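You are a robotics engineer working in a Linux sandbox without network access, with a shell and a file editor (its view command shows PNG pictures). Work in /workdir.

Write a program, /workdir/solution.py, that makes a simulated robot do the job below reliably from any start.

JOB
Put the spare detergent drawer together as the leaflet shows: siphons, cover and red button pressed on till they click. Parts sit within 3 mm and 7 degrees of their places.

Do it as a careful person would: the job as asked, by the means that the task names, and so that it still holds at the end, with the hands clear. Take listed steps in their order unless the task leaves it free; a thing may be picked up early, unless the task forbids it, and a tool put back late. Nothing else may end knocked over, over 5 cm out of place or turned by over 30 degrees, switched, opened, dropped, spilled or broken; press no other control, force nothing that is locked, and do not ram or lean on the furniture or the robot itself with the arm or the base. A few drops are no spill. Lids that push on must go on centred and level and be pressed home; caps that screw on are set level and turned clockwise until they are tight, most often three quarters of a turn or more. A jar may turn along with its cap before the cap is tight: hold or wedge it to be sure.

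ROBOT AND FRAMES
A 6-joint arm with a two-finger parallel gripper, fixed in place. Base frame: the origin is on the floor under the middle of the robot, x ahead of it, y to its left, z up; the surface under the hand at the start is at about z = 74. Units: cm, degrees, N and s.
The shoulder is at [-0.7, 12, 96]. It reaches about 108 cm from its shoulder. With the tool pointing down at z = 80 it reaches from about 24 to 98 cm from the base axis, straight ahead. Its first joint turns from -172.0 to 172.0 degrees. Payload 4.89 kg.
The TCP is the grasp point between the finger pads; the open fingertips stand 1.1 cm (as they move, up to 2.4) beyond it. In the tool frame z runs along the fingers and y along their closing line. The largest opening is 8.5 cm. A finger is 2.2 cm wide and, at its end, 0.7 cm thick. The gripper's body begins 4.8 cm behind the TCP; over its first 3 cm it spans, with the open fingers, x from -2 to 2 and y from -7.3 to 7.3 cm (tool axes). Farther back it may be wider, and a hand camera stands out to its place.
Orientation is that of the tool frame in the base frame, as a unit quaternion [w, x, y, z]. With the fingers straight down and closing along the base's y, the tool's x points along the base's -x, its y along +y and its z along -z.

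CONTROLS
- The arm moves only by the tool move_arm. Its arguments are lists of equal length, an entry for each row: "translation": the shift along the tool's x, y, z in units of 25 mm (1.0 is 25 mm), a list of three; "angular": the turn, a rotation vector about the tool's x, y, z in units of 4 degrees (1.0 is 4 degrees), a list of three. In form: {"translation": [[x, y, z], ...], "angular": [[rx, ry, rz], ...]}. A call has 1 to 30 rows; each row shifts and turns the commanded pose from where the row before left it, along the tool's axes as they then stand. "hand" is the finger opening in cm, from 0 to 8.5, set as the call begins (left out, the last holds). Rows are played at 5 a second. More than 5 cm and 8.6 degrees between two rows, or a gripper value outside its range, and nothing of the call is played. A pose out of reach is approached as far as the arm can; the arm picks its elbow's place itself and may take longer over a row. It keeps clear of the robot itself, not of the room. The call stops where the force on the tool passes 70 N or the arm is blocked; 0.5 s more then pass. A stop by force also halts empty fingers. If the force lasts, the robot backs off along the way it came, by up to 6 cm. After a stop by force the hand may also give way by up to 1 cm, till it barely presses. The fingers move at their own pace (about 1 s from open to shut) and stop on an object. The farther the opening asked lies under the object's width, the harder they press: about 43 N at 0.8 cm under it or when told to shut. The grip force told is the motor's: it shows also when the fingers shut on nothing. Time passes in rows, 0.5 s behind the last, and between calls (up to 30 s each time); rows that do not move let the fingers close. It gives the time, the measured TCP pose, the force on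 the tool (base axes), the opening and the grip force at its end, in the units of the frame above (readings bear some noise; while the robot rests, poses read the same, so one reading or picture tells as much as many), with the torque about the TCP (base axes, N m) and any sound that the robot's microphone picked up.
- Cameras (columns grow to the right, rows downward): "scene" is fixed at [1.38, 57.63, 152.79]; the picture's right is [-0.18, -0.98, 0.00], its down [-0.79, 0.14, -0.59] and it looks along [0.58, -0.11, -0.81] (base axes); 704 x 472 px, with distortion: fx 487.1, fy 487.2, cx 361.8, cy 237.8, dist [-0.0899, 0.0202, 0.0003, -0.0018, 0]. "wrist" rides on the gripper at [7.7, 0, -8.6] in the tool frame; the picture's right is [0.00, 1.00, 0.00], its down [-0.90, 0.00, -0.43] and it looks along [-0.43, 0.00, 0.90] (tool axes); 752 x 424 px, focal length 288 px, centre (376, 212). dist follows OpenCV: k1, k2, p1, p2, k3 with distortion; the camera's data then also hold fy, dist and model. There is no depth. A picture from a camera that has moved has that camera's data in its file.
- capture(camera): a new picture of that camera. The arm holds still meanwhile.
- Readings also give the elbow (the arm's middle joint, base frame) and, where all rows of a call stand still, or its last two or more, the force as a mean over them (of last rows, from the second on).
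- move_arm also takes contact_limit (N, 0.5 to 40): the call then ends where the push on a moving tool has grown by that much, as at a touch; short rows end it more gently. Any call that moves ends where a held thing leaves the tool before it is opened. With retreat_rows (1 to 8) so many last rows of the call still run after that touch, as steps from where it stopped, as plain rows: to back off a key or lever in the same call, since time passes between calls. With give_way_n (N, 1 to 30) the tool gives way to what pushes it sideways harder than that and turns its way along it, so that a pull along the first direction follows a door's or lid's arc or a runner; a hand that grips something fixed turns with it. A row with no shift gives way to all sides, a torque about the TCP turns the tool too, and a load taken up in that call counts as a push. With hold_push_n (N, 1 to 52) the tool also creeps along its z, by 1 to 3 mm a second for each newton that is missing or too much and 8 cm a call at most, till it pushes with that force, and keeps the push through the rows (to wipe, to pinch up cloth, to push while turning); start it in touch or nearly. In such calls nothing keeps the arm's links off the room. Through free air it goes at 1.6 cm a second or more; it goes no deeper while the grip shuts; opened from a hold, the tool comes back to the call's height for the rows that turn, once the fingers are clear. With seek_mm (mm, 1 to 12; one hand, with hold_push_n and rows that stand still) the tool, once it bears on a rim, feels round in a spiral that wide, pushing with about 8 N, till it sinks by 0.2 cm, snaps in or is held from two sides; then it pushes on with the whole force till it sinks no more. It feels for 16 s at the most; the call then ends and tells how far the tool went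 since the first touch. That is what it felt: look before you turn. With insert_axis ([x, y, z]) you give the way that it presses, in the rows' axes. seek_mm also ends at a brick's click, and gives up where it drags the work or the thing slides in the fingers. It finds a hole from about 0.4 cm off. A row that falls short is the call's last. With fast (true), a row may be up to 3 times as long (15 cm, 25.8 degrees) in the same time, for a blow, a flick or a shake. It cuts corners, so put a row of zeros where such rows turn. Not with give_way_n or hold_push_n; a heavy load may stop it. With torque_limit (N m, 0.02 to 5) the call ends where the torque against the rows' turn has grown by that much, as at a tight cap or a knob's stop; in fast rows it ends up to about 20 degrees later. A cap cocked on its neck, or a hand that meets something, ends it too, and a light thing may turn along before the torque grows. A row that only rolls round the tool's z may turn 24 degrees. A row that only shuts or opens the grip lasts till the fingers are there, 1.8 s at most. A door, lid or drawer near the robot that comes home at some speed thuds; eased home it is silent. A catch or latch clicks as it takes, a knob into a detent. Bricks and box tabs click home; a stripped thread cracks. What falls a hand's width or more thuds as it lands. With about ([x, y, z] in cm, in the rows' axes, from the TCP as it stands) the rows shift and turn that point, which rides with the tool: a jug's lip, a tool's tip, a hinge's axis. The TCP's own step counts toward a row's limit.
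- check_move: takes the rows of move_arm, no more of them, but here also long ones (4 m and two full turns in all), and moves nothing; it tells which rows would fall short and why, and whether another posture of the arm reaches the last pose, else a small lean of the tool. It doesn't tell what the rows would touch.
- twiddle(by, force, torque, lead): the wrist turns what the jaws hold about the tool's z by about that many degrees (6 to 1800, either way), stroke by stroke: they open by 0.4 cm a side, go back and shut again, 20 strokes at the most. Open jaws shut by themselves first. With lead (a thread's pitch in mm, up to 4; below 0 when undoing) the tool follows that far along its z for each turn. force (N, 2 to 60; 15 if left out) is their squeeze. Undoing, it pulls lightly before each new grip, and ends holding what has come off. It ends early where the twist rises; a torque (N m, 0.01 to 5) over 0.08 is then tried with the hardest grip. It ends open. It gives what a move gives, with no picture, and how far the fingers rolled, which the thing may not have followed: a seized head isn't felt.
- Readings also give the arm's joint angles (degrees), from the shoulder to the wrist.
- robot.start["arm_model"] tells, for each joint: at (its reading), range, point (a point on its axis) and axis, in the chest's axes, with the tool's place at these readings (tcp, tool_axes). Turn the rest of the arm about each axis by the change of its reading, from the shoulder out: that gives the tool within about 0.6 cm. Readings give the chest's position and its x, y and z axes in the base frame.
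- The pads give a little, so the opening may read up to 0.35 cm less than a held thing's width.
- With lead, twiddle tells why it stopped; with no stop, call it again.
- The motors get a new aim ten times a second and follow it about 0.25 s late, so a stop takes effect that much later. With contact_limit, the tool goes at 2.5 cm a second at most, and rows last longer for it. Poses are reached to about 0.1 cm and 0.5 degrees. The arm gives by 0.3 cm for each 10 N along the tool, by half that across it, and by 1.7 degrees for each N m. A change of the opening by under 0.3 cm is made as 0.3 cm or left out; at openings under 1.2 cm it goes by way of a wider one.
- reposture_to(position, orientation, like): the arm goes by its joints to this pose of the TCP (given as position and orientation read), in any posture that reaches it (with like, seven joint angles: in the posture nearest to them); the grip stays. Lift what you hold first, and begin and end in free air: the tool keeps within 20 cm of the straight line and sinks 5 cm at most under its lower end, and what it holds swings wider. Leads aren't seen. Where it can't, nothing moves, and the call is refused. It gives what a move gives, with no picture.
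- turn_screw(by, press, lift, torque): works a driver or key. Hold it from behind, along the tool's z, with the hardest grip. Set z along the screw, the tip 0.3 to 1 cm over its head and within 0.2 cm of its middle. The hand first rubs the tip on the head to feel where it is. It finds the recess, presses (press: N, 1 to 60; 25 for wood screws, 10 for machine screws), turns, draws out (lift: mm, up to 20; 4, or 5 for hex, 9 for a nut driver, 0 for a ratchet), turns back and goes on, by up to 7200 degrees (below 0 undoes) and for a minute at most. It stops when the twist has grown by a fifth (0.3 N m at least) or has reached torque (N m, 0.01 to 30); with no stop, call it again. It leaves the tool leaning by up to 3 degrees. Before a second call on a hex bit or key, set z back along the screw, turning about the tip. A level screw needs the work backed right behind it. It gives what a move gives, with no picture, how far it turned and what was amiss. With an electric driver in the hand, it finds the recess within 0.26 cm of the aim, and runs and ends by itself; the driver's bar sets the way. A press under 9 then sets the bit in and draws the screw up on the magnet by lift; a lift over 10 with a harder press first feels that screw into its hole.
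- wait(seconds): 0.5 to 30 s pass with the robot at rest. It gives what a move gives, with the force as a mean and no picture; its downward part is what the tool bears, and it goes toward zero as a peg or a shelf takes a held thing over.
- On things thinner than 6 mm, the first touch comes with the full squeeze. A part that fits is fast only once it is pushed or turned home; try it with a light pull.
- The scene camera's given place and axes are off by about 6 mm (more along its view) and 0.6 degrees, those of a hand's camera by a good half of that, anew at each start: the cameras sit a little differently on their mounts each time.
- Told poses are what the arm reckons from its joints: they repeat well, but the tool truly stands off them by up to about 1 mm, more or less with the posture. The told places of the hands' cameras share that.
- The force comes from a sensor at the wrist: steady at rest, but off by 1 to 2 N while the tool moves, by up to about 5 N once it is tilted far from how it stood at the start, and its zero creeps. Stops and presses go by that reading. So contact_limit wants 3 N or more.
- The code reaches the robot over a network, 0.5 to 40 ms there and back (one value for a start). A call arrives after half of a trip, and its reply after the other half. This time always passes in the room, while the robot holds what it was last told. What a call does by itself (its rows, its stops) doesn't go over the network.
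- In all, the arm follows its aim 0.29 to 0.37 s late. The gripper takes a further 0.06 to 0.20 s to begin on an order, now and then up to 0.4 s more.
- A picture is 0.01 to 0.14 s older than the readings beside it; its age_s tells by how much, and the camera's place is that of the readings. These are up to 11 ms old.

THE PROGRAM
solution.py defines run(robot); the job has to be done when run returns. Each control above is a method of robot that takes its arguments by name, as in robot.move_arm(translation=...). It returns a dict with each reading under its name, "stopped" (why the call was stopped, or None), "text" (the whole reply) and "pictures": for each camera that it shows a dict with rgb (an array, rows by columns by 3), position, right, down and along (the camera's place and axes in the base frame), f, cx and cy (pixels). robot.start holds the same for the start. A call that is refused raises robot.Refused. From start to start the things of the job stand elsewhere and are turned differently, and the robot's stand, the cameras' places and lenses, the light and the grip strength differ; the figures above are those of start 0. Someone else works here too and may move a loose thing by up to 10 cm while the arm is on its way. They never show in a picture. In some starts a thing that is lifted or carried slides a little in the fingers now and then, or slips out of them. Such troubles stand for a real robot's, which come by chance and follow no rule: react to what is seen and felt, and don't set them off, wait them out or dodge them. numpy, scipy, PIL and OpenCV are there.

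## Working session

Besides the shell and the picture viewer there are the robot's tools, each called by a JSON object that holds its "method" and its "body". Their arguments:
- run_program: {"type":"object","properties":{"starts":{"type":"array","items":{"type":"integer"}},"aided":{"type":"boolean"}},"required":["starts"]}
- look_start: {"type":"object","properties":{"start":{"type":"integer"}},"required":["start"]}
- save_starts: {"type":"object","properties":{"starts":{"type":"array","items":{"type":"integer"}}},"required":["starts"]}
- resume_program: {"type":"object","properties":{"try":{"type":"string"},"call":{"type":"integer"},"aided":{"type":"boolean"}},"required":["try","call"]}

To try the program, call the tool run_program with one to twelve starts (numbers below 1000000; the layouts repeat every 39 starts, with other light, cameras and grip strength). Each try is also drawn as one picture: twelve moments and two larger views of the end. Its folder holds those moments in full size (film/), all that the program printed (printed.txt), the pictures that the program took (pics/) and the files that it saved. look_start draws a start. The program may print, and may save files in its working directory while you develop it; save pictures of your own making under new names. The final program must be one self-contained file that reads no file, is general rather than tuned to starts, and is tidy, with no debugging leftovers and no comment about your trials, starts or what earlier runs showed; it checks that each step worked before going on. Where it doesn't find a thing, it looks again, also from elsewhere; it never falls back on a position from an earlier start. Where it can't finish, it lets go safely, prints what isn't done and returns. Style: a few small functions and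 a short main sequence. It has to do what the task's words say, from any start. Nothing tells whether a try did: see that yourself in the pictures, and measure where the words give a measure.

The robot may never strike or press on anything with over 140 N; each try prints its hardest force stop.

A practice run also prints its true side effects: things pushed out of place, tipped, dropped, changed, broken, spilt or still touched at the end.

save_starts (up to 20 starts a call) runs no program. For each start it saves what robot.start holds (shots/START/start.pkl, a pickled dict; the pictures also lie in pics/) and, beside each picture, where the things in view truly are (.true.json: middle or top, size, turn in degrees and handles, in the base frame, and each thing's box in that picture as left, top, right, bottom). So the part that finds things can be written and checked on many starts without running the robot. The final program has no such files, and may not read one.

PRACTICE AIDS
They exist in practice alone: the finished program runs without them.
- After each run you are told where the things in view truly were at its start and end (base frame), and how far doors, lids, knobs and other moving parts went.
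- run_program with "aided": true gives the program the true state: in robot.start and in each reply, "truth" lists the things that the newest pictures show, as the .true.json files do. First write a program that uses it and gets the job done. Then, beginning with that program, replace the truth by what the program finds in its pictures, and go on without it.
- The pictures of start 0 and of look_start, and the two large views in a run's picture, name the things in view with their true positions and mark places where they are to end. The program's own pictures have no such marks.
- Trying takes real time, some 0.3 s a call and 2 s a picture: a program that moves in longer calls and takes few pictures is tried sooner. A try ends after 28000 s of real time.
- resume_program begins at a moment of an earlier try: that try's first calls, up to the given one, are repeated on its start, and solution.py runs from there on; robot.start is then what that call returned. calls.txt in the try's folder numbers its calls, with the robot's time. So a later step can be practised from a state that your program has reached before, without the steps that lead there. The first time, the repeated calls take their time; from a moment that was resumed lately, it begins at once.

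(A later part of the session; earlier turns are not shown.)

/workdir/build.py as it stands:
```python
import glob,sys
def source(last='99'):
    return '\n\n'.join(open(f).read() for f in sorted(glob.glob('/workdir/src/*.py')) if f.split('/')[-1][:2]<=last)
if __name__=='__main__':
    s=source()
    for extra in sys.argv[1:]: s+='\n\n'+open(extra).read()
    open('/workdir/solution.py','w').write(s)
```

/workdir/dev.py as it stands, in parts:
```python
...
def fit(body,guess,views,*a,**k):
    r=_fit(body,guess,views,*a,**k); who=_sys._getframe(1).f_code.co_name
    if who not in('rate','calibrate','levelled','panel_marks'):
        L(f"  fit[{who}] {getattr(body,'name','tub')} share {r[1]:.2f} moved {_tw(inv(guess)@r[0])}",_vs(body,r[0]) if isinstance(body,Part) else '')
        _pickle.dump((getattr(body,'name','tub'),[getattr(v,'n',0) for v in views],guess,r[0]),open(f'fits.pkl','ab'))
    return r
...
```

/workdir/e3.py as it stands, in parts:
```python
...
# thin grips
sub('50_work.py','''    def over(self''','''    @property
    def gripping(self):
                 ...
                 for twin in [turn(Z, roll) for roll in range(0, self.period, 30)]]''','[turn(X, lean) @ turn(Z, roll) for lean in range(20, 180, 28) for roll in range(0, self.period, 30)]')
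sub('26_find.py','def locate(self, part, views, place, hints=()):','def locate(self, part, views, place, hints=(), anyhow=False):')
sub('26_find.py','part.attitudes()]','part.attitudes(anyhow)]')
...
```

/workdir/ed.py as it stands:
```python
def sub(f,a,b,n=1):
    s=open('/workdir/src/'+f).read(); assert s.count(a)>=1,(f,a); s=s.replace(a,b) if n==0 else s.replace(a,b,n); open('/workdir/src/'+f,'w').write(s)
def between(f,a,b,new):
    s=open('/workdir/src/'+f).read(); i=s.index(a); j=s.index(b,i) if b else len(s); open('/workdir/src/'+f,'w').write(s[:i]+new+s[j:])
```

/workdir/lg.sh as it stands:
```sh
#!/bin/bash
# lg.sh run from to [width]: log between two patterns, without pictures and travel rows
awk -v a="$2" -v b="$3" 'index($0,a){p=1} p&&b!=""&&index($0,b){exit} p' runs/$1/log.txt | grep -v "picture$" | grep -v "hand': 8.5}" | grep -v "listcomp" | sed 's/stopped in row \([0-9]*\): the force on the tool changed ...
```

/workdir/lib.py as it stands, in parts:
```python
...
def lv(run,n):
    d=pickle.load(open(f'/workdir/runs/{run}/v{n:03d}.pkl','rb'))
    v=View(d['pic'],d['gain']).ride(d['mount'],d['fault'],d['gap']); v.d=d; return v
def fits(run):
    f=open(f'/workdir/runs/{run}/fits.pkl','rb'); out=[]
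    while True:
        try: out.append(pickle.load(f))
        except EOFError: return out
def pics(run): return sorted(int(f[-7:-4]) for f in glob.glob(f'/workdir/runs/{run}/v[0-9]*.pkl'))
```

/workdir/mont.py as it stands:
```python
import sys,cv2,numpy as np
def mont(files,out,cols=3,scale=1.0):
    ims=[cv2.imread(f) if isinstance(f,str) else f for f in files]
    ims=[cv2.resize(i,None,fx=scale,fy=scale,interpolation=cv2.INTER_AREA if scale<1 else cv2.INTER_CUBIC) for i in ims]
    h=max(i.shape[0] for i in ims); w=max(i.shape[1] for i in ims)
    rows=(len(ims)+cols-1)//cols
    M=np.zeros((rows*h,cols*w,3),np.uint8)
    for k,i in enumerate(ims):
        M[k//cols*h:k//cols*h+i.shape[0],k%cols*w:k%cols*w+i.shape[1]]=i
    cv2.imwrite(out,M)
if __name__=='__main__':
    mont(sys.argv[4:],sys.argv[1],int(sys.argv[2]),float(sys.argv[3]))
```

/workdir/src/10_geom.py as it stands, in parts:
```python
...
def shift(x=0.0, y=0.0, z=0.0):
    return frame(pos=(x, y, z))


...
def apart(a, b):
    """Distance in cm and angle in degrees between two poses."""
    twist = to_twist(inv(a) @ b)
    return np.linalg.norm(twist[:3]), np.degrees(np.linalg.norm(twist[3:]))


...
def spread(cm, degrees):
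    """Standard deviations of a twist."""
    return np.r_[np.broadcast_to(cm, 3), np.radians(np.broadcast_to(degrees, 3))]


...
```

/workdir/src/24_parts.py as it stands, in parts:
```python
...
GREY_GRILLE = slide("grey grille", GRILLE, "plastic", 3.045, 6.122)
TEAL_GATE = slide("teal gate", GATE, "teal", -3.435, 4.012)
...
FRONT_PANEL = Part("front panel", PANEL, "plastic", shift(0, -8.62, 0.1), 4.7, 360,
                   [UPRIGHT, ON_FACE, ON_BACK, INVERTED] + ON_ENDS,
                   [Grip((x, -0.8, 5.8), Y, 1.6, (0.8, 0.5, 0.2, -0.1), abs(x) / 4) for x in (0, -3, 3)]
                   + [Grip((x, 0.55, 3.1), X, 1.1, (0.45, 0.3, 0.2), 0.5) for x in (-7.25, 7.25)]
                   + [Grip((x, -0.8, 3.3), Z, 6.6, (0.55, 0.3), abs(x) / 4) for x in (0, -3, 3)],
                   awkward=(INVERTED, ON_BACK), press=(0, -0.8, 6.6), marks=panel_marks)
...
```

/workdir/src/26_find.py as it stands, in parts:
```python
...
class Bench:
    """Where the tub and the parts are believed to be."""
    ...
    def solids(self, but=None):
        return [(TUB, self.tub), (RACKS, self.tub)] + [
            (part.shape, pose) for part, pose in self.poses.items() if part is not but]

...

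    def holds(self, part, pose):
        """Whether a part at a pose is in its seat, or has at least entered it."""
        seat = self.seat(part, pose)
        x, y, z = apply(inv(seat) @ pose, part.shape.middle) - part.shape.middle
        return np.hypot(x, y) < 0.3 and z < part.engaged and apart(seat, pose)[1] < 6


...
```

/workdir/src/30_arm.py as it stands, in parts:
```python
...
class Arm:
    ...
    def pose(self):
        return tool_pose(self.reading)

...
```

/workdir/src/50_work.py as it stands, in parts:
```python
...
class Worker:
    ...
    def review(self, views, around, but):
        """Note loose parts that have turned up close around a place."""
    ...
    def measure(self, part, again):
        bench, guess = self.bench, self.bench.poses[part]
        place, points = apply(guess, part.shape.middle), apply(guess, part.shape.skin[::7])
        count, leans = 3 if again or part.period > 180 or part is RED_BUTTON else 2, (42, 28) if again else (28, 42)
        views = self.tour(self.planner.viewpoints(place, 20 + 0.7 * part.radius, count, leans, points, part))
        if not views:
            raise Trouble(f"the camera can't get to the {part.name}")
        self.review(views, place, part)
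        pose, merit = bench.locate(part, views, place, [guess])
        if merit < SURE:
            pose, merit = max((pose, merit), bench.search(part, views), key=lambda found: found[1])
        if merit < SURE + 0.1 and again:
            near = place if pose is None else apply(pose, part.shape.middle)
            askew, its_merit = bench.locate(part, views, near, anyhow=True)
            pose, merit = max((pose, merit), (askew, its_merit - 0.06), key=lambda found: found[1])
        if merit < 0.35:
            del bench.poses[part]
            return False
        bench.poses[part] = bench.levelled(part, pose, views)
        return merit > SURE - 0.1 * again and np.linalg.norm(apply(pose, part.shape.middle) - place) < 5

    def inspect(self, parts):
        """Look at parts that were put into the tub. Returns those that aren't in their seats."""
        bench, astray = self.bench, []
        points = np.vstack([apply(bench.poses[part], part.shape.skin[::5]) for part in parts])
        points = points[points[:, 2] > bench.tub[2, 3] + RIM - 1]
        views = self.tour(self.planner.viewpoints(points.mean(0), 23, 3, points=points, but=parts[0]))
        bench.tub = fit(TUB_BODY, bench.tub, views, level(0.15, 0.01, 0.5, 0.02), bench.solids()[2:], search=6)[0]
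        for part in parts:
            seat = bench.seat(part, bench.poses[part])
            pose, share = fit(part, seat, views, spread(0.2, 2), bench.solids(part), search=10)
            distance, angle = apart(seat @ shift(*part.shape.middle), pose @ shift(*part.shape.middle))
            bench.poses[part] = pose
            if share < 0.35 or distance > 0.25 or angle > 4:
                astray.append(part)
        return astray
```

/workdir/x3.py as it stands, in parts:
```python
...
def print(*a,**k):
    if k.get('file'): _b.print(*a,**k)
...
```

```bash
cd /workdir && cat > t28.py <<'E'
from lib import *
# share of the grille / panel / gate fitted at an empty seat versus a filled one
for run in sorted(d.split('/')[-1] for d in glob.glob('runs/01[67]*')):
    F=fits(run); 
    out=[]
    ns=pics(run)
    # views used in the first 'measure' of green siphon insertion: tub empty. take calibration views
    try: V=[lv(run,n) for n in ns[2:5]]; d=lv(run,ns[14]).d
    except Exception as e: continue
    if d['tub'] is None: continue
    for v in V: v.pose=v.told@d['fault']
    b=Bench(d['tub'])
    for part in (GREY_GRILLE,FRONT_PANEL,TEAL_GATE):
        seat=b.tub@part.seat; pose,share=fit(part,seat,V,spread(0.2,2),b.solids(part),search=10)
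        di,an=apart(seat@shift(*part.shape.middle),pose@shift(*part.shape.middle)); out.append(f'{part.name[:6]} {share:.2f} {di:.2f} {an:.1f}')
    print(run,'|'.join(out))
E
python t28.py; grep -h "fit\[inspect\] grey" runs/01[67]*/log.txt | cut -c1-120 | head -30
```

```text
016_start10 grey g 0.21 0.50 1.9|front  0.35 0.15 3.2|teal g 0.06 0.22 0.7
016_start12 grey g 0.23 0.54 0.9|front  0.26 0.29 3.8|teal g 0.05 0.05 0.8
016_start13 grey g 0.24 0.29 3.4|front  0.37 0.27 6.2|teal g 0.05 0.13 0.5
016_start17 grey g 0.20 0.28 3.9|front  0.37 0.09 3.0|teal g 0.05 0.19 0.3
016_start19 grey g 0.29 0.65 3.1|front  0.32 0.08 2.7|teal g 0.04 0.21 0.7
016_start22 grey g 0.16 0.51 0.9|front  0.32 0.05 1.6|teal g 0.04 0.21 0.7
016_start23 grey g 0.16 0.48 2.4|front  0.29 0.40 0.6|teal g 0.05 0.08 1.2
016_start24 grey g 0.16 0.53 4.7|front  0.28 0.27 1.3|teal g 0.04 0.06 0.5
016_start3 grey g 0.21 0.27 2.3|front  0.23 0.19 2.9|teal g 0.05 0.30 1.4
016_start6 grey g 0.16 0.28 2.2|front  0.24 0.27 5.5|teal g 0.04 0.26 1.9
016_start7 grey g 0.17 0.48 0.7|front  0.29 0.09 1.9|teal g 0.04 0.22 0.4
017_start17 grey g 0.23 0.24 3.4|front  0.37 0.06 3.0|teal g 0.05 0.21 0.3
017_start20 grey g 0.19 0.52 1.0|front  0.31 0.54 0.2|teal g 0.05 0.07 0.9
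017_start22 grey g 0.16 0.51 0.8|front  0.33 0.05 1.7|teal g 0.04 0.22 0.3
017_start24 grey g 0.16 0.53 4.8|front  0.29 0.25 1.0|teal g 0.03 0.08 0.6
017_start33 grey g 0.18 0.18 4.0|front  0.38 0.23 4.5|teal g 0.06 0.15 0.8
  fit[inspect] grey grille share 0.79 moved [-0.11 -0.02  0.1 ] [-0.2  0.6 -0.7] vs truth [0.01 0.01 0.06] tilt 0
  fit[inspect] grey grille share 0.82 moved [-0.06 -0.03  0.11] [-0.3  0.2 -0.6] vs truth [ 0.07 -0.    0.09] tilt 0
  fit[inspect] grey grille share 0.73 moved [ 0.01 -0.04  0.08] [-0.3 -0.4  0.1] vs truth [0.   0.11 0.02] tilt 0
  fit[inspect] grey grille share 0.79 moved [-0.02 -0.05  0.07] [-0.1 -0.1  0.2] vs truth [ 0.06  0.01 -0.01] tilt 0
  fit[inspect] grey grille share 0.68 moved [-0.05 -0.06  0.08] [-0.4  0.   0. ] vs truth [-0.05 -0.09 -0.04] tilt 0
  fit[inspect] grey grille share 0.76 moved [-0.03  0.02  0.08] [ 0.6 -0.3  0.1] vs truth [-0.05 -0.11 -0.05] tilt 0
  fit[inspect] grey grille share 0.76 moved [-0.   -0.05  0.11] [-0.  -0.2 -0. ] vs truth [ 0.04 -0.01  0.06] tilt 0
  fit[inspect] grey grille share 0.81 moved [0.   0.01 0.06] [ 0.7 -0.2  0. ] vs truth [ 0.07 -0.    0.02] tilt 0
  fit[inspect] grey grille share 0.77 moved [-0.05  0.16  0.04] [ 2.   0.2 -0.4] vs truth [-0.06 -0.14 -0.07] tilt 0
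  fit[inspect] grey grille share 0.74 moved [-0.04 -0.03  0.07] [-0.2 -0.1 -0.4] vs truth [ 0.03 -0.11 -0.06] tilt 0
  fit[inspect] grey grille share 0.72 moved [-0.1   0.19  0.1 ] [ 2.4  0.6 -0.3] vs truth [-0.12 -0.08 -0.07] tilt 0
  fit[inspect] grey grille share 0.67 moved [-0.01 -0.03  0.06] [-0.4 -0.2  0.1] vs truth [ 0.02  0.04 -0.01] tilt 0
  fit[inspect] grey grille share 0.57 moved [ 0.01 -0.03  0.07] [-0.1 -0.4  0.1] vs truth [ 0.11 -0.05  0.05] tilt 0
  fit[inspect] grey grille share 0.68 moved [ 0.04 -0.04  0.08] [-0.1 -0.4  0.2] vs truth [0.03 0.05 0.06] tilt 0
```

```bash
cd /workdir && for p in "front" "teal" "yellow" "siphon cover" "red"; do echo $p; grep -h "fit\[inspect\] $p" runs/01[5-7]*/log.txt | sed 's/.*share \([0-9.]*\).*/\1/' | sort | tr '\n' ' '; echo; done; grep -h "fit\[inspect\] front" runs/01[67]*/log.txt | cut -c1-130 | head -20
```

```text
front
0.76 0.79 0.80 0.80 0.82 0.82 0.84 0.87 0.88 0.88 0.91 0.92 
teal
0.41 0.49 0.49 0.50 0.51 0.53 0.54 0.55 0.55 0.56 0.56 0.56 0.58 0.60 0.68 0.68 0.69 0.70 
yellow
0.68 0.76 0.81 0.82 0.82 0.84 0.85 0.85 0.86 0.86 0.90 0.91 
siphon cover
0.78 0.80 0.82 0.83 0.84 0.86 0.87 0.87 
red
0.75 0.75 0.77 0.79 0.81 0.86 
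  fit[inspect] front panel share 0.80 moved [-0.02  0.05 -0.02] [ 0.9  0.  -0.1] vs truth [0.01 0.04 0.01] tilt 1
  fit[inspect] front panel share 0.92 moved [0.03 0.17 0.05] [ 2. -0.  0.] vs truth [0.02 0.03 0.07] tilt 1
  fit[inspect] front panel share 0.76 moved [-0.03  0.04 -0.03] [ 0.3  0.  -0.1] vs truth [-0.14 -0.12 -0.1 ] tilt 1
  fit[inspect] front panel share 0.84 moved [-0.01  0.04  0.03] [ 0.8 -0.1 -0. ] vs truth [-0.08 -0.08 -0.04] tilt 1
  fit[inspect] front panel share 0.88 moved [ 0.03  0.05 -0.01] [ 0.5 -0.  -0. ] vs truth [ 0.06 -0.05 -0.01] tilt 1
  fit[inspect] front panel share 0.87 moved [ 0.01  0.06 -0.02] [ 0.4 -0.1 -0. ] vs truth [ 0.02 -0.01 -0.01] tilt 1
  fit[inspect] front panel share 0.80 moved [ 0.01  0.05 -0.  ] [ 0.3 -0.1 -0.1] vs truth [-0.11 -0.09 -0.06] tilt 1
  fit[inspect] front panel share 0.88 moved [0.05 0.27 0.03] [ 3. -0.  0.] vs truth [-0.   -0.03 -0.07] tilt 1
  fit[inspect] front panel share 0.82 moved [-0.08  0.06 -0.01] [0.8 0.1 0.2] vs truth [-0.05  0.03 -0.03] tilt 1
  fit[inspect] front panel share 0.79 moved [-0.04  0.04 -0.02] [ 1.1 -0.1  0. ] vs truth [-0.03 -0.02 -0.04] tilt 1
  fit[inspect] front panel share 0.82 moved [ 0.01  0.04 -0.02] [ 0.2  0.  -0.1] vs truth [ 0.06  0.04 -0.01] tilt 1
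  fit[inspect] front panel share 0.91 moved [ 0.04  0.11 -0.01] [ 1.8 -0.   0. ] vs truth [-0.01  0.01 -0.02] tilt 1
```

```bash
cd /workdir && python - <<'E'
from ed import *
sub('26_find.py','''    def holds(self, part, pose):''','''    def seated(self, part, views):
        """A part's pose fitted by its edges at its seat, and whether the pictures show it there."""
        seat, middle = self.seat(part, self.poses[part]), shift(*part.shape.middle)
        pose, share = fit(part, seat, views, spread(0.2, 2), self.solids(part), search=10)
        distance, angle = apart(seat @ middle, pose @ middle)
        return pose, share > (0.48 if part.tone == "plastic" else 0.3) and distance < 0.25 and angle < 4

    def holds(self, part, pose):''')
sub('50_work.py','''            seat = bench.seat(part, bench.poses[part])
            pose, share = fit(part, seat, views, spread(0.2, 2), bench.solids(part), search=10)
            distance, angle = apart(seat @ shift(*part.shape.middle), pose @ shift(*part.shape.middle))
            bench.poses[part] = pose
            if share < 0.35 or distance > 0.25 or angle > 4:
                astray.append(part)
''','''            bench.poses[part], home = bench.seated(part, views)
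            if not home:
                astray.append(part)
''')
sub('50_work.py','''        self.review(views, place, part)
''','''        self.review(views, place, part)
        if part.tone == "plastic" and apart(guess, bench.seat(part, guess))[0] < 12:
            pose, home = bench.seated(part, views)
            if home:
                bench.poses[part] = pose
                return True
''')
E
python build.py dev.py && python -c "import ast;ast.parse(open('solution.py').read())"
```

```text
(no output)
```

{"method": "run_program", "body": {"starts": [7,10,17,20,22,24,25,27,28,29,30,33], "aided": true}}

```text
start 7: the program ran to its end; ended at 792 s after 381 calls; force stops 0; side effects: none; picture: runs/018_start7/film.png
truly, at the start (base frame, cm): teal liquid gate middle [56.6, 71.5, 78.0], turned -45.0 degrees; grey powder grille middle [82.1, 26.9, 78.0], turned -45.0 degrees; yellow gel insert middle [65.6, 65.1, 78.0], turned -2.0 degrees; drawer front panel middle [38.2, 52.9, 75.8], turned -25.0 degrees; blue siphon middle [56.1, 58.4, 76.0], turned -180.0 degrees; green siphon middle [65.4, 36.8, 76.0], turned 105.0 degrees; pale blue siphon cover middle [86.8, 44.1, 76.3], turned -150.0 degrees; red release button middle [75.9, 34.2, 76.3], turned -99.0 degrees
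truly, at the end (base frame, cm): teal liquid gate middle [70.2, 55.2, 78.4], turned -45.0 degrees; grey powder grille middle [76.2, 52.1, 78.4], turned -45.0 degrees; yellow gel insert middle [63.2, 48.2, 78.4], turned -44.0 degrees; drawer front panel middle [63.4, 43.6, 78.5], turned -45.0 degrees; blue siphon middle [68.1, 44.1, 77.5], turned 148.0 degrees; green siphon middle [72.4, 48.4, 77.5], turned -36.0 degrees; pale blue siphon cover middle [70.3, 46.3, 80.4], turned -45.0 degrees; red release button middle [74.2, 59.3, 79.3], turned -46.0 degrees; detergent drawer tub middle [70.6, 50.9, 77.4], turned -45.0 degrees; drawer work board middle [68.9, 49.1, 75.1], turned -45.0 degrees; drawer leaflet middle [87.3, 70.5, 87.3], turned -43.0 degrees
green siphon: stopped in row 7: the held thing left the tool; the commanded pose is now the measured one; trying again
The drawer is put together.

start 10: the program ran to its end; ended at 840 s after 396 calls; force stops 0; side effects: none; picture: runs/018_start10/film.png
truly, at the start (base frame, cm): teal liquid gate middle [42.5, 71.5, 78.0], turned -45.0 degrees; grey powder grille middle [67.9, 27.0, 78.0], turned -45.0 degrees; yellow gel insert middle [48.8, 65.8, 78.0], turned -45.0 degrees; drawer front panel middle [51.3, 35.4, 78.4], turned 141.0 degrees; blue siphon middle [36.9, 61.5, 76.0], turned -42.0 degrees; green siphon middle [63.2, 26.2, 76.0], turned 164.0 degrees; pale blue siphon cover middle [71.3, 39.9, 76.3], turned 128.0 degrees; red release button middle [79.7, 38.8, 76.3], turned -31.0 degrees; detergent drawer tub middle [56.5, 50.9, 77.4], turned -45.0 degrees; drawer work board middle [54.8, 49.2, 75.1], turned -45.0 degrees
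truly, at the end (base frame, cm): teal liquid gate middle [56.0, 55.4, 78.4], turned -45.0 degrees; grey powder grille middle [62.1, 52.3, 78.4], turned -45.0 degrees; yellow gel insert middle [49.1, 48.4, 78.4], turned -45.0 degrees; drawer front panel middle [49.3, 43.8, 78.5], turned -45.0 degrees; blue siphon middle [54.0, 44.2, 77.5], turned -104.0 degrees; green siphon middle [58.3, 48.5, 77.5], turned 18.0 degrees; pale blue siphon cover middle [56.2, 46.3, 80.4], turned 135.0 degrees; red release button middle [60.2, 59.4, 79.3], turned -45.0 degrees; detergent drawer tub middle [56.5, 51.0, 77.4], turned -45.0 degrees; drawer work board middle [54.8, 49.2, 75.1], turned -45.0 degrees; drawer leaflet middle [77.4, 65.8, 87.3], turned -45.0 degrees
blue siphon: stopped in row 19: the held thing left the tool; the commanded pose is now the measured one; trying again
blue siphon: stopped in row 2: the held thing left the tool; the commanded pose is now the measured one; trying again
front panel: stopped in row 5: the held thing left the tool; the commanded pose is now the measured one; trying again
The drawer is put together.

start 17: the program ran to its end; ended at 736 s after 358 calls; force stops 0; side effects: none; picture: runs/018_start17/film.png
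truly, at the start (base frame, cm): teal liquid gate middle [56.6, 64.4, 78.0], turned -45.0 degrees; grey powder grille middle [82.1, 19.9, 78.0], turned -45.0 degrees; yellow gel insert middle [64.5, 55.6, 78.0], turned -72.0 degrees; drawer front panel middle [42.8, 43.3, 77.3], turned 154.0 degrees; blue siphon middle [62.7, 63.9, 76.0], turned 155.0 degrees; green siphon middle [76.7, 23.6, 76.0], turned 67.0 degrees; pale blue siphon cover middle [85.3, 29.0, 76.3], turned -131.0 degrees; red release button middle [97.6, 27.6, 76.3], turned 168.0 degrees; drawer work board middle [68.9, 42.1, 75.1], turned -45.0 degrees; detergent drawer tub middle [70.7, 43.8, 77.4], turned -45.0 degrees
truly, at the end (base frame, cm): teal liquid gate middle [70.2, 48.1, 78.4], turned -45.0 degrees; grey powder grille middle [76.3, 45.1, 78.4], turned -45.0 degrees; yellow gel insert middle [63.2, 41.2, 78.4], turned -45.0 degrees; drawer front panel middle [63.4, 36.6, 78.5], turned -45.0 degrees; blue siphon middle [68.1, 37.0, 77.5], turned -30.0 degrees; green siphon middle [72.4, 41.4, 77.5], turned 149.0 degrees; pale blue siphon cover middle [70.3, 39.2, 80.4], turned -45.0 degrees; red release button middle [74.3, 52.2, 79.3], turned 135.0 degrees; detergent drawer tub middle [70.6, 43.8, 77.4], turned -45.0 degrees; drawer work board middle [68.9, 42.1, 75.1], turned -45.0 degrees; drawer leaflet middle [89.2, 61.1, 87.3], turned -48.0 degrees
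The drawer is put together.

start 20: the program ran to its end; ended at 692 s after 332 calls; force stops 0; side effects: none; picture: runs/018_start20/film.png
truly, at the start (base frame, cm): teal liquid gate middle [46.0, 68.0, 78.0], turned -45.0 degrees; grey powder grille middle [71.5, 23.4, 78.0], turned -45.0 degrees; yellow gel insert middle [42.1, 59.9, 78.0], turned 43.0 degrees; drawer front panel middle [32.0, 46.3, 77.3], turned -71.0 degrees; blue siphon middle [48.3, 58.6, 76.0], turned -2.0 degrees; green siphon middle [57.3, 19.8, 74.9], turned -76.0 degrees; pale blue siphon cover middle [75.5, 34.1, 76.3], turned 35.0 degrees; red release button middle [87.5, 34.4, 76.3], turned 95.0 degrees
truly, at the end (base frame, cm): teal liquid gate middle [59.6, 51.6, 78.4], turned -45.0 degrees; grey powder grille middle [65.6, 48.6, 78.4], turned -45.0 degrees; yellow gel insert middle [52.6, 44.8, 78.4], turned -45.0 degrees; drawer front panel middle [52.8, 40.2, 78.5], turned -45.0 degrees; blue siphon middle [57.5, 40.6, 77.5], turned 166.0 degrees; green siphon middle [61.8, 44.9, 77.5], turned -117.0 degrees; pale blue siphon cover middle [59.7, 42.7, 80.4], turned 135.0 degrees; red release button middle [63.7, 55.8, 79.3], turned 135.0 degrees; detergent drawer tub middle [60.1, 47.3, 77.4], turned -45.0 degrees; drawer work board middle [58.3, 45.6, 75.1], turned -45.0 degrees; drawer leaflet middle [79.6, 61.9, 87.3], turned -45.0 degrees
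The drawer is put together.

start 22: the program ran to its end; ended at 816 s after 399 calls; force stops 0; side effects: none; picture: runs/018_start22/film.png
truly, at the start (base frame, cm): teal liquid gate middle [60.2, 60.9, 78.0], turned -45.0 degrees; grey powder grille middle [85.6, 16.3, 78.0], turned -45.0 degrees; yellow gel insert middle [66.5, 55.2, 78.0], turned -45.0 degrees; drawer front panel middle [40.4, 43.4, 75.8], turned -77.0 degrees; blue siphon middle [89.4, 36.4, 76.0], turned 142.0 degrees; green siphon middle [67.2, 19.3, 74.9], turned -35.0 degrees; pale blue siphon cover middle [84.6, 27.3, 76.3], turned -138.0 degrees; red release button middle [99.8, 24.5, 76.3], turned 132.0 degrees; drawer work board middle [72.5, 38.5, 75.1], turned -45.0 degrees; detergent drawer tub middle [74.2, 40.3, 77.4], turned -45.0 degrees
truly, at the end (base frame, cm): teal liquid gate middle [73.8, 44.6, 78.4], turned -45.0 degrees; grey powder grille middle [79.9, 41.5, 78.4], turned -45.0 degrees; yellow gel insert middle [66.8, 37.7, 78.4], turned -45.0 degrees; drawer front panel middle [67.1, 33.0, 78.5], turned -45.0 degrees; blue siphon middle [71.7, 33.5, 77.5], turned 175.0 degrees; green siphon middle [76.0, 37.8, 77.5], turned -179.0 degrees; pale blue siphon cover middle [73.9, 35.7, 80.4], turned -45.0 degrees; red release button middle [77.9, 48.7, 79.3], turned 135.0 degrees; detergent drawer tub middle [74.2, 40.3, 77.4], turned -45.0 degrees; drawer work board middle [72.5, 38.5, 75.1], turned -45.0 degrees; drawer leaflet middle [90.0, 59.2, 87.3], turned -50.0 degrees
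grey grille: stopped in row 7: the held thing left the tool; the commanded pose is now the measured one; trying again
teal gate: stopped in row 7: the held thing left the tool; the commanded pose is now the measured one; trying again
The drawer is put together.

start 24: the program ran to its end; ended at 700 s after 344 calls; force stops 0; side effects: none; picture: runs/018_start24/film.png
truly, at the start (base frame, cm): teal liquid gate middle [56.6, 64.4, 78.0], turned -45.0 degrees; grey powder grille middle [82.1, 19.9, 78.0], turned -45.0 degrees; yellow gel insert middle [61.9, 54.5, 78.0], turned 21.0 degrees; drawer front panel middle [44.4, 42.9, 78.0], turned -79.0 degrees; blue siphon middle [67.6, 61.1, 76.0], turned -116.0 degrees; green siphon middle [72.2, 13.9, 74.9], turned 177.0 degrees; pale blue siphon cover middle [80.7, 31.7, 76.3], turned -41.0 degrees; red release button middle [94.6, 32.3, 76.3], turned 78.0 degrees; drawer work board middle [68.9, 42.1, 75.1], turned -45.0 degrees; detergent drawer tub middle [70.7, 43.8, 77.4], turned -45.0 degrees
truly, at the end (base frame, cm): teal liquid gate middle [70.2, 48.2, 78.4], turned -45.0 degrees; grey powder grille middle [76.2, 45.1, 78.4], turned -46.0 degrees; yellow gel insert middle [63.2, 41.2, 78.4], turned -45.0 degrees; drawer front panel middle [63.5, 36.6, 78.5], turned -45.0 degrees; blue siphon middle [68.1, 37.1, 77.5], turned 155.0 degrees; green siphon middle [72.5, 41.4, 77.5], turned -121.0 degrees; pale blue siphon cover middle [70.3, 39.2, 80.4], turned -45.0 degrees; red release button middle [74.4, 52.3, 79.3], turned 135.0 degrees; detergent drawer tub middle [70.7, 43.8, 77.4], turned -45.0 degrees; drawer work board middle [68.9, 42.1, 75.1], turned -45.0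 degrees; drawer leaflet middle [85.7, 65.8, 87.3], turned -45.0 degrees
The drawer is put together.

start 25: the program ran to its end; ended at 846 s after 401 calls; force stops 0; side effects: none; picture: runs/018_start25/film.png
truly, at the start (base frame, cm): teal liquid gate middle [46.0, 68.0, 78.0], turned -45.0 degrees; grey powder grille middle [71.5, 23.4, 78.0], turned -45.0 degrees; yellow gel insert middle [43.4, 60.2, 78.0], turned 57.0 degrees; drawer front panel middle [26.6, 44.6, 75.2], turned 97.0 degrees; blue siphon middle [54.8, 56.1, 76.0], turned -130.0 degrees; green siphon middle [65.0, 16.7, 74.9], turned -50.0 degrees; pale blue siphon cover middle [75.6, 31.9, 76.3], turned -146.0 degrees; red release button middle [87.5, 35.4, 76.3], turned -158.0 degrees
truly, at the end (base frame, cm): teal liquid gate middle [59.6, 51.7, 78.4], turned -45.0 degrees; grey powder grille middle [65.6, 48.6, 78.4], turned -45.0 degrees; yellow gel insert middle [52.6, 44.7, 78.4], turned -45.0 degrees; drawer front panel middle [52.8, 40.1, 78.5], turned -45.0 degrees; blue siphon middle [57.5, 40.5, 77.5], turned 74.0 degrees; green siphon middle [61.9, 44.9, 77.5], turned 166.0 degrees; pale blue siphon cover middle [59.7, 42.7, 80.4], turned -45.0 degrees; red release button middle [63.7, 55.7, 79.3], turned 135.0 degrees; detergent drawer tub middle [60.1, 47.3, 77.4], turned -45.0 degrees; drawer work board middle [58.3, 45.6, 75.1], turned -45.0 degrees; drawer leaflet middle [82.5, 60.2, 87.3], turned -41.0 degrees
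blue siphon: stopped in row 7: the held thing left the tool; the commanded pose is now the measured one; trying again
The drawer is put together.

start 27: the program ran to its end; ended at 774 s after 366 calls; force stops 0; side effects: none; picture: runs/018_start27/film.png
truly, at the start (base frame, cm): teal liquid gate middle [53.1, 68.0, 78.0], turned -45.0 degrees; grey powder grille middle [78.6, 23.4, 78.0], turned -45.0 degrees; yellow gel insert middle [59.4, 62.2, 78.0], turned -45.0 degrees; drawer front panel middle [60.8, 34.3, 78.4], turned -56.0 degrees; blue siphon middle [58.6, 55.3, 76.0], turned -69.0 degrees; green siphon middle [66.1, 20.1, 74.9], turned 58.0 degrees; pale blue siphon cover middle [77.5, 33.0, 76.3], turned -142.0 degrees; red release button middle [85.6, 24.8, 76.3], turned -39.0 degrees
truly, at the end (base frame, cm): teal liquid gate middle [66.7, 51.7, 78.4], turned -45.0 degrees; grey powder grille middle [72.7, 48.7, 78.4], turned -45.0 degrees; yellow gel insert middle [59.7, 44.8, 78.4], turned -45.0 degrees; drawer front panel middle [59.9, 40.2, 78.5], turned -45.0 degrees; blue siphon middle [64.6, 40.6, 77.5], turned 166.0 degrees; green siphon middle [68.9, 44.9, 77.5], turned -45.0 degrees; pale blue siphon cover middle [66.8, 42.7, 80.4], turned -45.0 degrees; red release button middle [70.8, 55.8, 79.3], turned -45.0 degrees; detergent drawer tub middle [67.1, 47.4, 77.4], turned -45.0 degrees; drawer work board middle [65.4, 45.6, 75.1], turned -45.0 degrees; drawer leaflet middle [82.9, 66.8, 87.3], turned -47.0 degrees
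The drawer is put together.

start 28: the program ran to its end; ended at 1212 s after 580 calls; force stops 0; side effects: none; picture: runs/018_start28/film.png
truly, at the start (base frame, cm): teal liquid gate middle [46.0, 68.0, 78.0], turned -45.0 degrees; grey powder grille middle [71.5, 23.4, 78.0], turned -45.0 degrees; yellow gel insert middle [50.3, 62.1, 78.0], turned 47.0 degrees; drawer front panel middle [38.5, 54.0, 78.4], turned -45.0 degrees; blue siphon middle [41.4, 57.0, 76.0], turned -116.0 degrees; green siphon middle [50.7, 35.4, 76.0], turned 134.0 degrees; pale blue siphon cover middle [67.6, 33.4, 76.3], turned -50.0 degrees; red release button middle [77.3, 29.6, 76.3], turned -168.0 degrees; detergent drawer tub middle [60.1, 47.3, 77.4], turned -45.0 degrees; drawer work board middle [58.3, 45.6, 75.1], turned -45.0 degrees
truly, at the end (base frame, cm): teal liquid gate middle [59.7, 51.6, 78.4], turned -45.0 degrees; grey powder grille middle [65.7, 48.6, 78.4], turned -45.0 degrees; yellow gel insert middle [52.7, 44.7, 78.4], turned -45.0 degrees; drawer front panel middle [52.9, 40.0, 78.5], turned -45.0 degrees; blue siphon middle [57.6, 40.5, 77.5], turned -164.0 degrees; green siphon middle [61.9, 44.9, 77.5], turned -120.0 degrees; pale blue siphon cover middle [59.8, 42.7, 80.4], turned -45.0 degrees; red release button middle [63.7, 55.7, 79.3], turned 135.0 degrees; detergent drawer tub middle [60.1, 47.3, 77.4], turned -45.0 degrees; drawer work board middle [58.3, 45.6, 75.1], turned -45.0 degrees; drawer leaflet middle [77.7, 64.9, 87.3], turned -45.0 degrees
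green siphon: the green siphon is not seen in the hand; trying again
green siphon: the green siphon is not seen in the hand; trying again
blue siphon: the blue siphon is not seen in the hand; trying again
blue siphon: stopped in row 8: the held thing left the tool; the commanded pose is now the measured one; trying again
blue siphon: the blue siphon is not to be seen; trying again
blue siphon: the blue siphon is not seen in the hand; trying again
blue siphon: the blue siphon is not seen in the hand; trying again
siphon cover: stopped in row 4: the held thing left the tool; the commanded pose is now the measured one; trying again
front panel: stopped in row 5: the held thing left the tool; the commanded pose is now the measured one; trying again
The drawer is put together.

start 29: the program ran to its end; ended at 1288 s after 589 calls; force stops 0; side effects: none; picture: runs/018_start29/film.png
truly, at the start (base frame, cm): teal liquid gate middle [53.1, 75.0, 78.0], turned -45.0 degrees; grey powder grille middle [78.6, 30.5, 78.0], turned -45.0 degrees; yellow gel insert middle [62.9, 67.2, 78.0], turned 82.0 degrees; drawer front panel middle [42.7, 49.9, 75.9], turned -11.0 degrees; blue siphon middle [56.3, 64.6, 76.0], turned 140.0 degrees; green siphon middle [62.6, 37.2, 75.9], turned 130.0 degrees; pale blue siphon cover middle [83.5, 42.5, 76.3], turned 51.0 degrees; red release button middle [68.4, 41.3, 76.3], turned -91.0 degrees
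truly, at the end (base frame, cm): teal liquid gate middle [66.6, 58.8, 78.4], turned -45.0 degrees; grey powder grille middle [72.6, 55.8, 78.4], turned -45.0 degrees; yellow gel insert middle [59.6, 51.8, 78.4], turned 135.0 degrees; drawer front panel middle [59.9, 47.2, 78.5], turned -45.0 degrees; blue siphon middle [64.6, 47.7, 77.5], turned 172.0 degrees; green siphon middle [68.9, 52.0, 77.5], turned -27.0 degrees; pale blue siphon cover middle [66.7, 49.8, 80.4], turned 135.0 degrees; red release button middle [70.7, 62.9, 79.3], turned 135.0 degrees; detergent drawer tub middle [67.1, 54.4, 77.4], turned -45.0 degrees; drawer work board middle [65.4, 52.7, 75.1], turned -45.0 degrees; drawer leaflet middle [86.2, 71.1, 87.3], turned -48.0 degrees
red button: a pose is out of reach; trying again
red button: stopped in row 5: the held thing left the tool; the commanded pose is now the measured one; trying again
red button: a pose is out of reach; trying again
red button: a pose is out of reach; trying again
red button: stopped in row 7: the held thing left the tool; the commanded pose is now the measured one; trying again
red button: stopped in row 19: the held thing left the tool; the commanded pose is now the measured one; trying again
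red button: stopped in row 7: the held thing left the tool; the commanded pose is now the measured one; trying again
red button: a pose is out of reach; trying again
red button: a pose is out of reach; trying again
The drawer is put together.

start 30: the program ran to its end; ended at 842 s after 401 calls; force stops 0; side effects: none; picture: runs/018_start30/film.png
truly, at the start (base frame, cm): teal liquid gate middle [56.6, 57.4, 78.0], turned -45.0 degrees; grey powder grille middle [82.1, 12.8, 78.0], turned -45.0 degrees; yellow gel insert middle [64.8, 49.6, 78.0], turned -164.0 degrees; drawer front panel middle [39.8, 36.1, 75.8], turned -19.0 degrees; blue siphon middle [63.4, 56.8, 76.0], turned -150.0 degrees; green siphon middle [51.1, 31.0, 74.9], turned -13.0 degrees; pale blue siphon cover middle [83.8, 26.5, 76.3], turned -45.0 degrees; red release button middle [98.8, 28.3, 75.0], turned -2.0 degrees; detergent drawer tub middle [70.7, 36.8, 77.4], turned -45.0 degrees; drawer work board middle [68.9, 35.0, 75.1], turned -45.0 degrees
truly, at the end (base frame, cm): teal liquid gate middle [70.2, 41.0, 78.4], turned -45.0 degrees; grey powder grille middle [76.3, 38.0, 78.4], turned -45.0 degrees; yellow gel insert middle [63.2, 34.1, 78.4], turned 135.0 degrees; drawer front panel middle [63.5, 29.4, 78.5], turned -45.0 degrees; blue siphon middle [68.2, 29.9, 77.5], turned -85.0 degrees; green siphon middle [72.5, 34.3, 77.5], turned -25.0 degrees; pale blue siphon cover middle [70.3, 32.1, 80.4], turned -45.0 degrees; red release button middle [74.3, 45.1, 79.3], turned 135.0 degrees; detergent drawer tub middle [70.7, 36.7, 77.4], turned -45.0 degrees; drawer work board middle [68.9, 35.0, 75.1], turned -45.0 degrees; drawer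 leaflet middle [84.3, 58.2, 87.3], turned -50.0 degrees
The drawer is put together.

start 33: the program ran to its end; ended at 783 s after 385 calls; force stops 0; side effects: none; picture: runs/018_start33/film.png
truly, at the start (base frame, cm): teal liquid gate middle [63.7, 64.4, 78.0], turned -45.0 degrees; grey powder grille middle [89.2, 19.9, 78.0], turned -45.0 degrees; yellow gel insert middle [70.7, 55.9, 78.0], turned 145.0 degrees; drawer front panel middle [57.8, 42.8, 78.4], turned 24.0 degrees; blue siphon middle [65.7, 50.6, 76.0], turned -85.0 degrees; green siphon middle [79.9, 19.8, 76.0], turned -118.0 degrees; pale blue siphon cover middle [90.8, 33.6, 76.3], turned -45.0 degrees; red release button middle [93.8, 27.2, 76.3], turned -116.0 degrees; drawer work board middle [76.0, 42.1, 75.1], turned -45.0 degrees; detergent drawer tub middle [77.7, 43.8, 77.4], turned -45.0 degrees
truly, at the end (base frame, cm): teal liquid gate middle [77.2, 48.2, 78.4], turned -45.0 degrees; grey powder grille middle [83.2, 45.1, 78.4], turned -45.0 degrees; yellow gel insert middle [70.2, 41.2, 78.4], turned 135.0 degrees; drawer front panel middle [70.5, 36.6, 78.5], turned -45.0 degrees; blue siphon middle [75.2, 37.1, 77.5], turned 134.0 degrees; green siphon middle [79.5, 41.4, 77.5], turned 31.0 degrees; pale blue siphon cover middle [77.3, 39.2, 80.4], turned -45.0 degrees; red release button middle [81.4, 52.3, 79.3], turned -45.0 degrees; detergent drawer tub middle [77.7, 43.8, 77.4], turned -45.0 degrees; drawer work board middle [76.0, 42.1, 75.1], turned -45.0 degrees; drawer leaflet middle [100.5, 55.2, 87.3], turned -44.0 degrees
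The drawer is put together.
```

```bash
cd /workdir && python sm.py 018; ./lg.sh 018_start28 "INSTALL green" "INSTALL blue" 170 | head -90
```

```text
018_start10 setup: green@34:KdKdKIp* blue@103:Kd[116 DROP]Kd[132 DROP]KdKIp* grey@194:KI cover@224:KIp* teal@252:KI red@280:KIp* front@312:KI[327 DROP]KI yello@360:KI end 396
018_start17 setup: green@28:KdKIp* blue@77:KdKdKIp* grey@153:KI cover@181:KIp* teal@208:KI red@236:KdKIp* front@291:KIs yello@322:KI end 358
018_start20 setup: green@28:KdKIp* blue@76:KdKdKIp* grey@147:KI cover@174:KIp* teal@202:KI red@231:KIp* front@264:KIs yello@296:KI end 332
018_start22 setup: green@28:KdKIp* blue@77:KdKdKIp* grey@150:K[160 DROP]KI cover@189:KIp* teal@218:K[228 DROP]KI red@256:KdKIp* front@310:KdKI yello@363:KI end 399
018_start24 setup: green@28:KdKIp* blue@76:KdKIp* grey@133:KI cover@162:KIp* teal@191:KI red@220:KdKIp* front@275:KIs yello@307:KI end 344
018_start25 setup: green@28:KdKIp* blue@78:KdK[110 DROP]KdKIp* grey@166:KI cover@195:KIp* teal@224:KI red@252:KIp* front@286:KdKdKIs yello@363:KI end 401
018_start27 setup: green@34:KdKdKIp* blue@102:KdKdKIp* grey@178:KI cover@207:KIp* teal@237:KI red@266:KIp* front@298:KIs yello@329:KI end 366
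018_start28 setup: green@34:Kd[48 green siphon is not seen in ]KdKI[89 green siphon is not seen in ]KIp* blue@127:KdKd[167 blue siphon is not seen in h]K[186 DROP]Kd[234 blue siphon is not to be see]KI[268 blue siphon is not seen in h]KI[298 blue siphon is not seen in h]KIp* grey@354:KI cover@390:KI[402 DROP]KIp* teal@439:KI red@465:KIp* front@498:K[513 DROP]KI yello@545:KI end 580
018_start29 setup: green@28:KdKIp* blue@77:KdKdKIp* grey@152:KI cover@188:KIp* teal@217:KI red@246:KI[260 a pose is out of reach][263 DROP]KdKI[307 a pose is out of reach]KI[328 a pose is out of reach]K[350 DROP]Kd[372 DROP]K[393 DROP]KdKI[436 a pose is out of reach]KI[457 a pose is out of reach]KIp* front@497:KdKIs yello@552:KI end 589
018_start30 setup: green@28:KdKIp* blue@77:KdKdKIp* grey@151:KI cover@178:KIp* teal@207:KI red@234:KdKdKIp* front@310:KdKI yello@364:KI end 401
018_start33 setup: green@28:KdKIp* blue@79:KdKdKIp* grey@155:KI cover@184:KdKIp* teal@233:KI red@262:KdKIp* front@317:KIs yello@347:KI end 385
018_start7 setup: green@28:K[39 DROP]KdKIp* blue@94:KdKIp* grey@148:KI cover@183:KdKIp* teal@231:KI red@258:KIp* front@290:KdKIs yello@344:KI end 381
INSTALL green siphon
  locate green siphon 0.65 [  1.86 -13.96   0.85] tilt 87.6 yaw 90 vs truth [-0.17  0.08 -0.12] tilt 86
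  plan green siphon None
  plan green siphon w2.0 open 3.4 lean 26->60 tip [ 0.   -0.11  2.4 ] side [-0. -0.  1.] to [ 24.   -25.    -1.12]
PICK green siphon
   #39 t102 10r h3.4 -> [  3.39 -14.02   9.27] tilt 26.1 F[-0.  1.  1.] gap 3.40/0  
   #40 t104 3r cl8 -> [  3.34 -14.04   6.98] tilt 26.1 F[-0.  1.  1.] gap 3.40/0  
  fit[pick] green siphon share 0.50 moved [ 0.03  0.01 -0.21] [ 0.  -0.5 -0. ] vs truth [-0.3   0.24 -0.11] tilt 86
   #42 t106 4r {} -> [  3.24 -13.98   6.4 ] tilt 25.8 F[-0.  1.  0.] gap 3.40/0  
   #43 t108 7r cl7 -> [  3.15 -13.93   2.98] tilt 25.9 F[-0.  2.  1.] gap 3.40/0  
   #44 t109 1r h1.0 -> [  3.15 -13.93   2.98] tilt 25.9 F[0. 2. 1.] gap 1.90/26  
   #45 t111 7r {} -> [  3.14 -13.99  10.87] tilt 25.9 F[-0.  1. -0.] gap 1.90/27  
PUT_DOWN
   #46 t116 17r {} -> [ 22.57 -23.45  11.43] tilt 60.2 F[ 2. -1. -2.] gap 1.90/27  
   #47 t119 6r cl8 -> [ 22.62 -23.6    5.  ] tilt 60.3 F[ 3. -1. -1.] gap 1.90/27  
TROUBLE the green siphon is not seen in the hand
   #49 t120 3r {} -> [ 22.62 -23.6    5.  ] tilt 60.3 F[ 3. -2. -1.] gap 1.90/27  
   #50 t122 6r {} -> [ 22.64 -23.67  11.37] tilt 60.3 F[ 2. -2. -2.] gap 1.90/26  
   #51 t127 19r {} -> [ 25.51 -25.04  10.95] tilt 25.7 F[0. 2. 1.] gap 1.90/26  
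   #52 t130 5r cl8 -> [ 25.44 -25.     4.98] tilt 25.7 F[-0.  2.  1.] gap 1.90/27  
   #53 t134 18r cl4 -> [ 25.46 -24.99   1.89] tilt 25.7 F[0. 2. 1.] gap 1.90/27 touch r18
LET_GO
   #54 t136 1r h2.59 -> [ 25.46 -24.99   1.89] tilt 25.7 F[-0.  2.  0.] gap 2.65/0  
   #55 t138 5r {} -> [ 25.44 -25.02   4.43] tilt 25.7 F[ 0.  2. -0.] gap 2.65/0  
   #56 t140 6r {} -> [ 25.48 -25.01  10.42] tilt 25.7 F[ 0.  1. -0.] gap 2.65/0  
  locate green siphon 0.69 [ 24.17 -25.06  -0.15] tilt 81.3 yaw 86 vs truth [-0.18  0.02 -0.01] tilt 86
  plan green siphon None
  plan green siphon w2.0 open 3.4 lean 51->30 tip [0.   0.03 2.05] side [ 0. -0.  1.] to [ 24.   -25.    -1.12]
PICK green siphon
   #61 t157 24r h3.4 -> [ 26.21 -25.09   9.35] tilt 51.4 F[0. 3. 0.] gap 3.37/0  
   #62 t160 4r cl8 -> [ 26.09 -25.11   5.38] tilt 51.2 F[0. 3. 0.] gap 3.37/0  
  fit[pick] green siphon share 0.37 moved [ 0.01  0.01 -0.12] [0.1 1.3 0.2] vs truth [-0.22  0.15 -0.02] tilt 86
   #64 t161 4r {} -> [ 25.99 -25.04   4.9 ] tilt 51.5 F[0. 3. 0.] gap 3.37/0  
   #65 t164 8r cl7 -> [ 26.14 -25.02   1.37] tilt 51.5 F[ 0.  3. -0.] gap 3.37/0  
   #66 t165 1r h1.0 -> [ 26.14 -25.03   1.37] tilt 51.2 F[ 0.  3. -0.] gap 1.90/27  
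   #67 t167 8r {} -> [ 26.13 -25.06  10.39] tilt 51.4 F[ 0.  3. -1.] gap 1.90/27  
PUT_DOWN
   #68 t172 21r {} -> [ 23.13 -25.81  12.06] tilt 29.9 F[ 1. -0. -0.] gap 1.90/28  
   #69 t176 6r cl8 -> [ 23.21 -25.84   5.71] tilt 30.3 F[ 0. -1. -0.] gap 1.90/28  
  in hand [ 0.02 -0.01  0.1 ] [ 0.  -0.4 -0. ] vs truth [-0.02  0.04 -0.13] tilt 5
   #71 t177 4r {} -> [ 23.09 -25.88   4.09] tilt 29.5 F[ 0. -0.  0.] gap 1.90/27  
   #72 t180 18r cl4 -> [ 23.08 -25.88   3.12] tilt 29.7 F[ 0. -0.  1.] gap 1.90/28 touch r10
LET_GO
   #73 t182 1r h2.59 -> [ 23.08 -25.88   3.12] tilt 29.7 F[ 1.  0. -0.] gap 2.58/0  
   #74 t183 6r {} -> [ 21.66 -27.36   4.54] tilt 29.7 F[ 1.  0. -0.] gap 2.58/0  
   #75 t185 5r {} -> [ 21.69 -27.38  10.38] tilt 29.7 F[ 1. -1. -0.] gap 2.58/0  
  locate green siphon 0.60 [ 23.85 -25.23   0.7 ] tilt 2.4 yaw 45 vs truth [-0.12 -0.07 -0.17] tilt 0
  plan green siphon w2.0 open 3.4 lean 0->0 tip [0.  0.  2.2] side [-0.  0.  1.] to [3.04 0.81 0.6 ]
PICK green siphon
   #80 t200 25r h3.4 -> [ 23.76 -25.25   8.95] tilt 0.1 F[0. 0. 1.] gap 3.43/0  
   #81 t202 3r cl8 -> [ 23.82 -25.17   7.45] tilt 0.5 F[0. 0. 1.] gap 3.43/0  
  fit[pick] green siphon share 0.42 moved [ 0.03  0.05 -0.03] [ 0.1 -0.3  0. ] vs truth [-0.11 -0.   -0.17] tilt 0
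   #83 t203 4r {} -> [ 23.77 -25.21   6.84] tilt 0.5 F[ 0. -0.  1.] gap 3.43/0  
   #84 t205 7r cl7 -> [ 23.79 -25.2    3.29] tilt 0.5 F[0. 0. 1.] gap 3.43/0  
   #85 t207 1r h1.0 -> [ 23.79 -25.2    3.28] tilt 0.5 F[ 0. -0.  1.] gap 1.97/25  
   #86 t209 8r {} -> [ 23.77 -25.2   12.36] tilt 0.5 F[ 0. -0.  0.] gap 1.97/26  
INSERT
   #87 t212 13r {} -> [ 3.    0.73 12.29] tilt 0.3 F[ 0. -0.  0.] gap 1.90/25  
   #88 t215 4r cl8 -> [3.05 0.8  9.28] tilt 0.3 F[ 0. -0.  1.] gap 1.90/25  
TROUBLE the green siphon is not seen in the hand
   #90 t216 3r {} -> [3.05 0.8  9.3 ] tilt 0.3 F[ 0. -0.  1.] gap 1.90/25  
   #91 t218 4r {} -> [ 3.11  0.84 12.36] tilt 0.3 F[ 0. -0.  0.] gap 1.90/25  
   #92 t221 13r {} -> [ 23.98 -24.99  12.22] tilt 0.5 F[0. 0. 1.] gap 1.90/25  
   #93 t224 5r cl8 -> [ 23.93 -25.05   6.49] tilt 0.3 F[-0.  0.  0.] gap 1.90/25  
   #94 t228 18r cl4 -> [ 24.   -24.99   3.69] tilt 0.2 F[ 0. -0.  1.] gap 1.90/25 touch r16
LET_GO
   #95 t230 1r h2.59 -> [ 24.   -24.99   3.69] tilt 0.2 F[-0. -0.  1.] gap 2.58/0  
   #96 t231 5r {} -> [ 23.99 -25.04   6.21] tilt 0.2 F[ 0. -0.  0.] gap 2.58/0  
   #97 t233 4r {} -> [ 23.98 -25.07  10.2 ] tilt 0.3 F[ 0. -0.  0.] gap 2.58/0  
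  locate green siphon 0.61 [ 23.92 -25.04   0.67] tilt 2.5 yaw 45 vs truth [-0.14  0.11 -0.2 ] tilt 0
  plan green siphon w2.0 open 3.4 lean 0->0 tip [0.  0.  2.2] side [-0. -0.  1.] to [3.04 0.81 0.6 ]
PICK green siphon
   #102 t246 19r h3.4 -> [ 23.95 -25.07   8.97] tilt 0.3 F[ 0. -0.  1.] gap 3.43/0  
   #103 t247 3r cl8 -> [ 23.92 -25.06   7.32] tilt 0.2 F[0. 0. 1.] gap 3.43/0  
  fit[pick] green siphon share 0.53 moved [ 0.04  0.   -0.03] [ 0.2 -0.4 -0. ] vs truth [-0.12  0.08 -0.21] tilt 0
   #105 t249 4r {} -> [ 23.97 -25.09   6.85] tilt 0.5 F[0. 0. 1.] gap 3.43/0  
   #106 t251 8r cl7 -> [ 23.9  -25.03   3.36] tilt 0.5 F[ 0. -0.  1.] gap 3.43/0  
   #107 t252 1r h1.0 -> [ 23.91 -25.02   3.32] tilt 0.5 F[ 0. -0.  1.] gap 1.90/25  
   #108 t255 8r {} -> [ 23.88 -25.05  12.51] tilt 0.5 F[ 0. -0.  0.] gap 1.90/25  
INSERT
   #109 t258 13r {} -> [ 2.9   0.77 12.54] tilt 0.3 F[ 0. -0.  0.] gap 1.90/25  
   #110 t260 4r cl8 -> [3.07 0.77 9.41] tilt 0.2 F[ 1. -0.  1.] gap 1.90/25  
  in hand [-0.02 -0.03  0.03] [ 0.  -0.2  0. ] vs truth [-0.   -0.01 -0.27] tilt 0
  fit[aim] tub share 0.83 moved [-0.04 -0.    0.04] [-0.1  0.  -0. ] 
   #112 t262 4r {} -> [2.99 0.81 8.67] tilt 0.5 F[ 1. -0.  1.] gap 1.90/26  
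  in hand [-0.03  0.01  0.02] [-0.  -0.3 -0. ] vs truth [-0.07  0.01 -0.3 ] tilt 1
  fit[aim] tub share 0.83 moved [-0.05 -0.    0.05] [-0.1  0.  -0. ] 
   #114 t263 4r {} -> [3.   0.8  8.69] tilt 0.3 F[-0.  0.  1.] gap 1.90/25  
   #115 t264 2r cl8 -> [3.02 0.79 8.17] tilt 0.3 F[ 0. -0.  1.] gap 1.90/24  
   #116 t267 7r cl6 -> [2.98 0.81 7.38] tilt 0.3 F[2. 1. 4.] gap 1.90/25  
```

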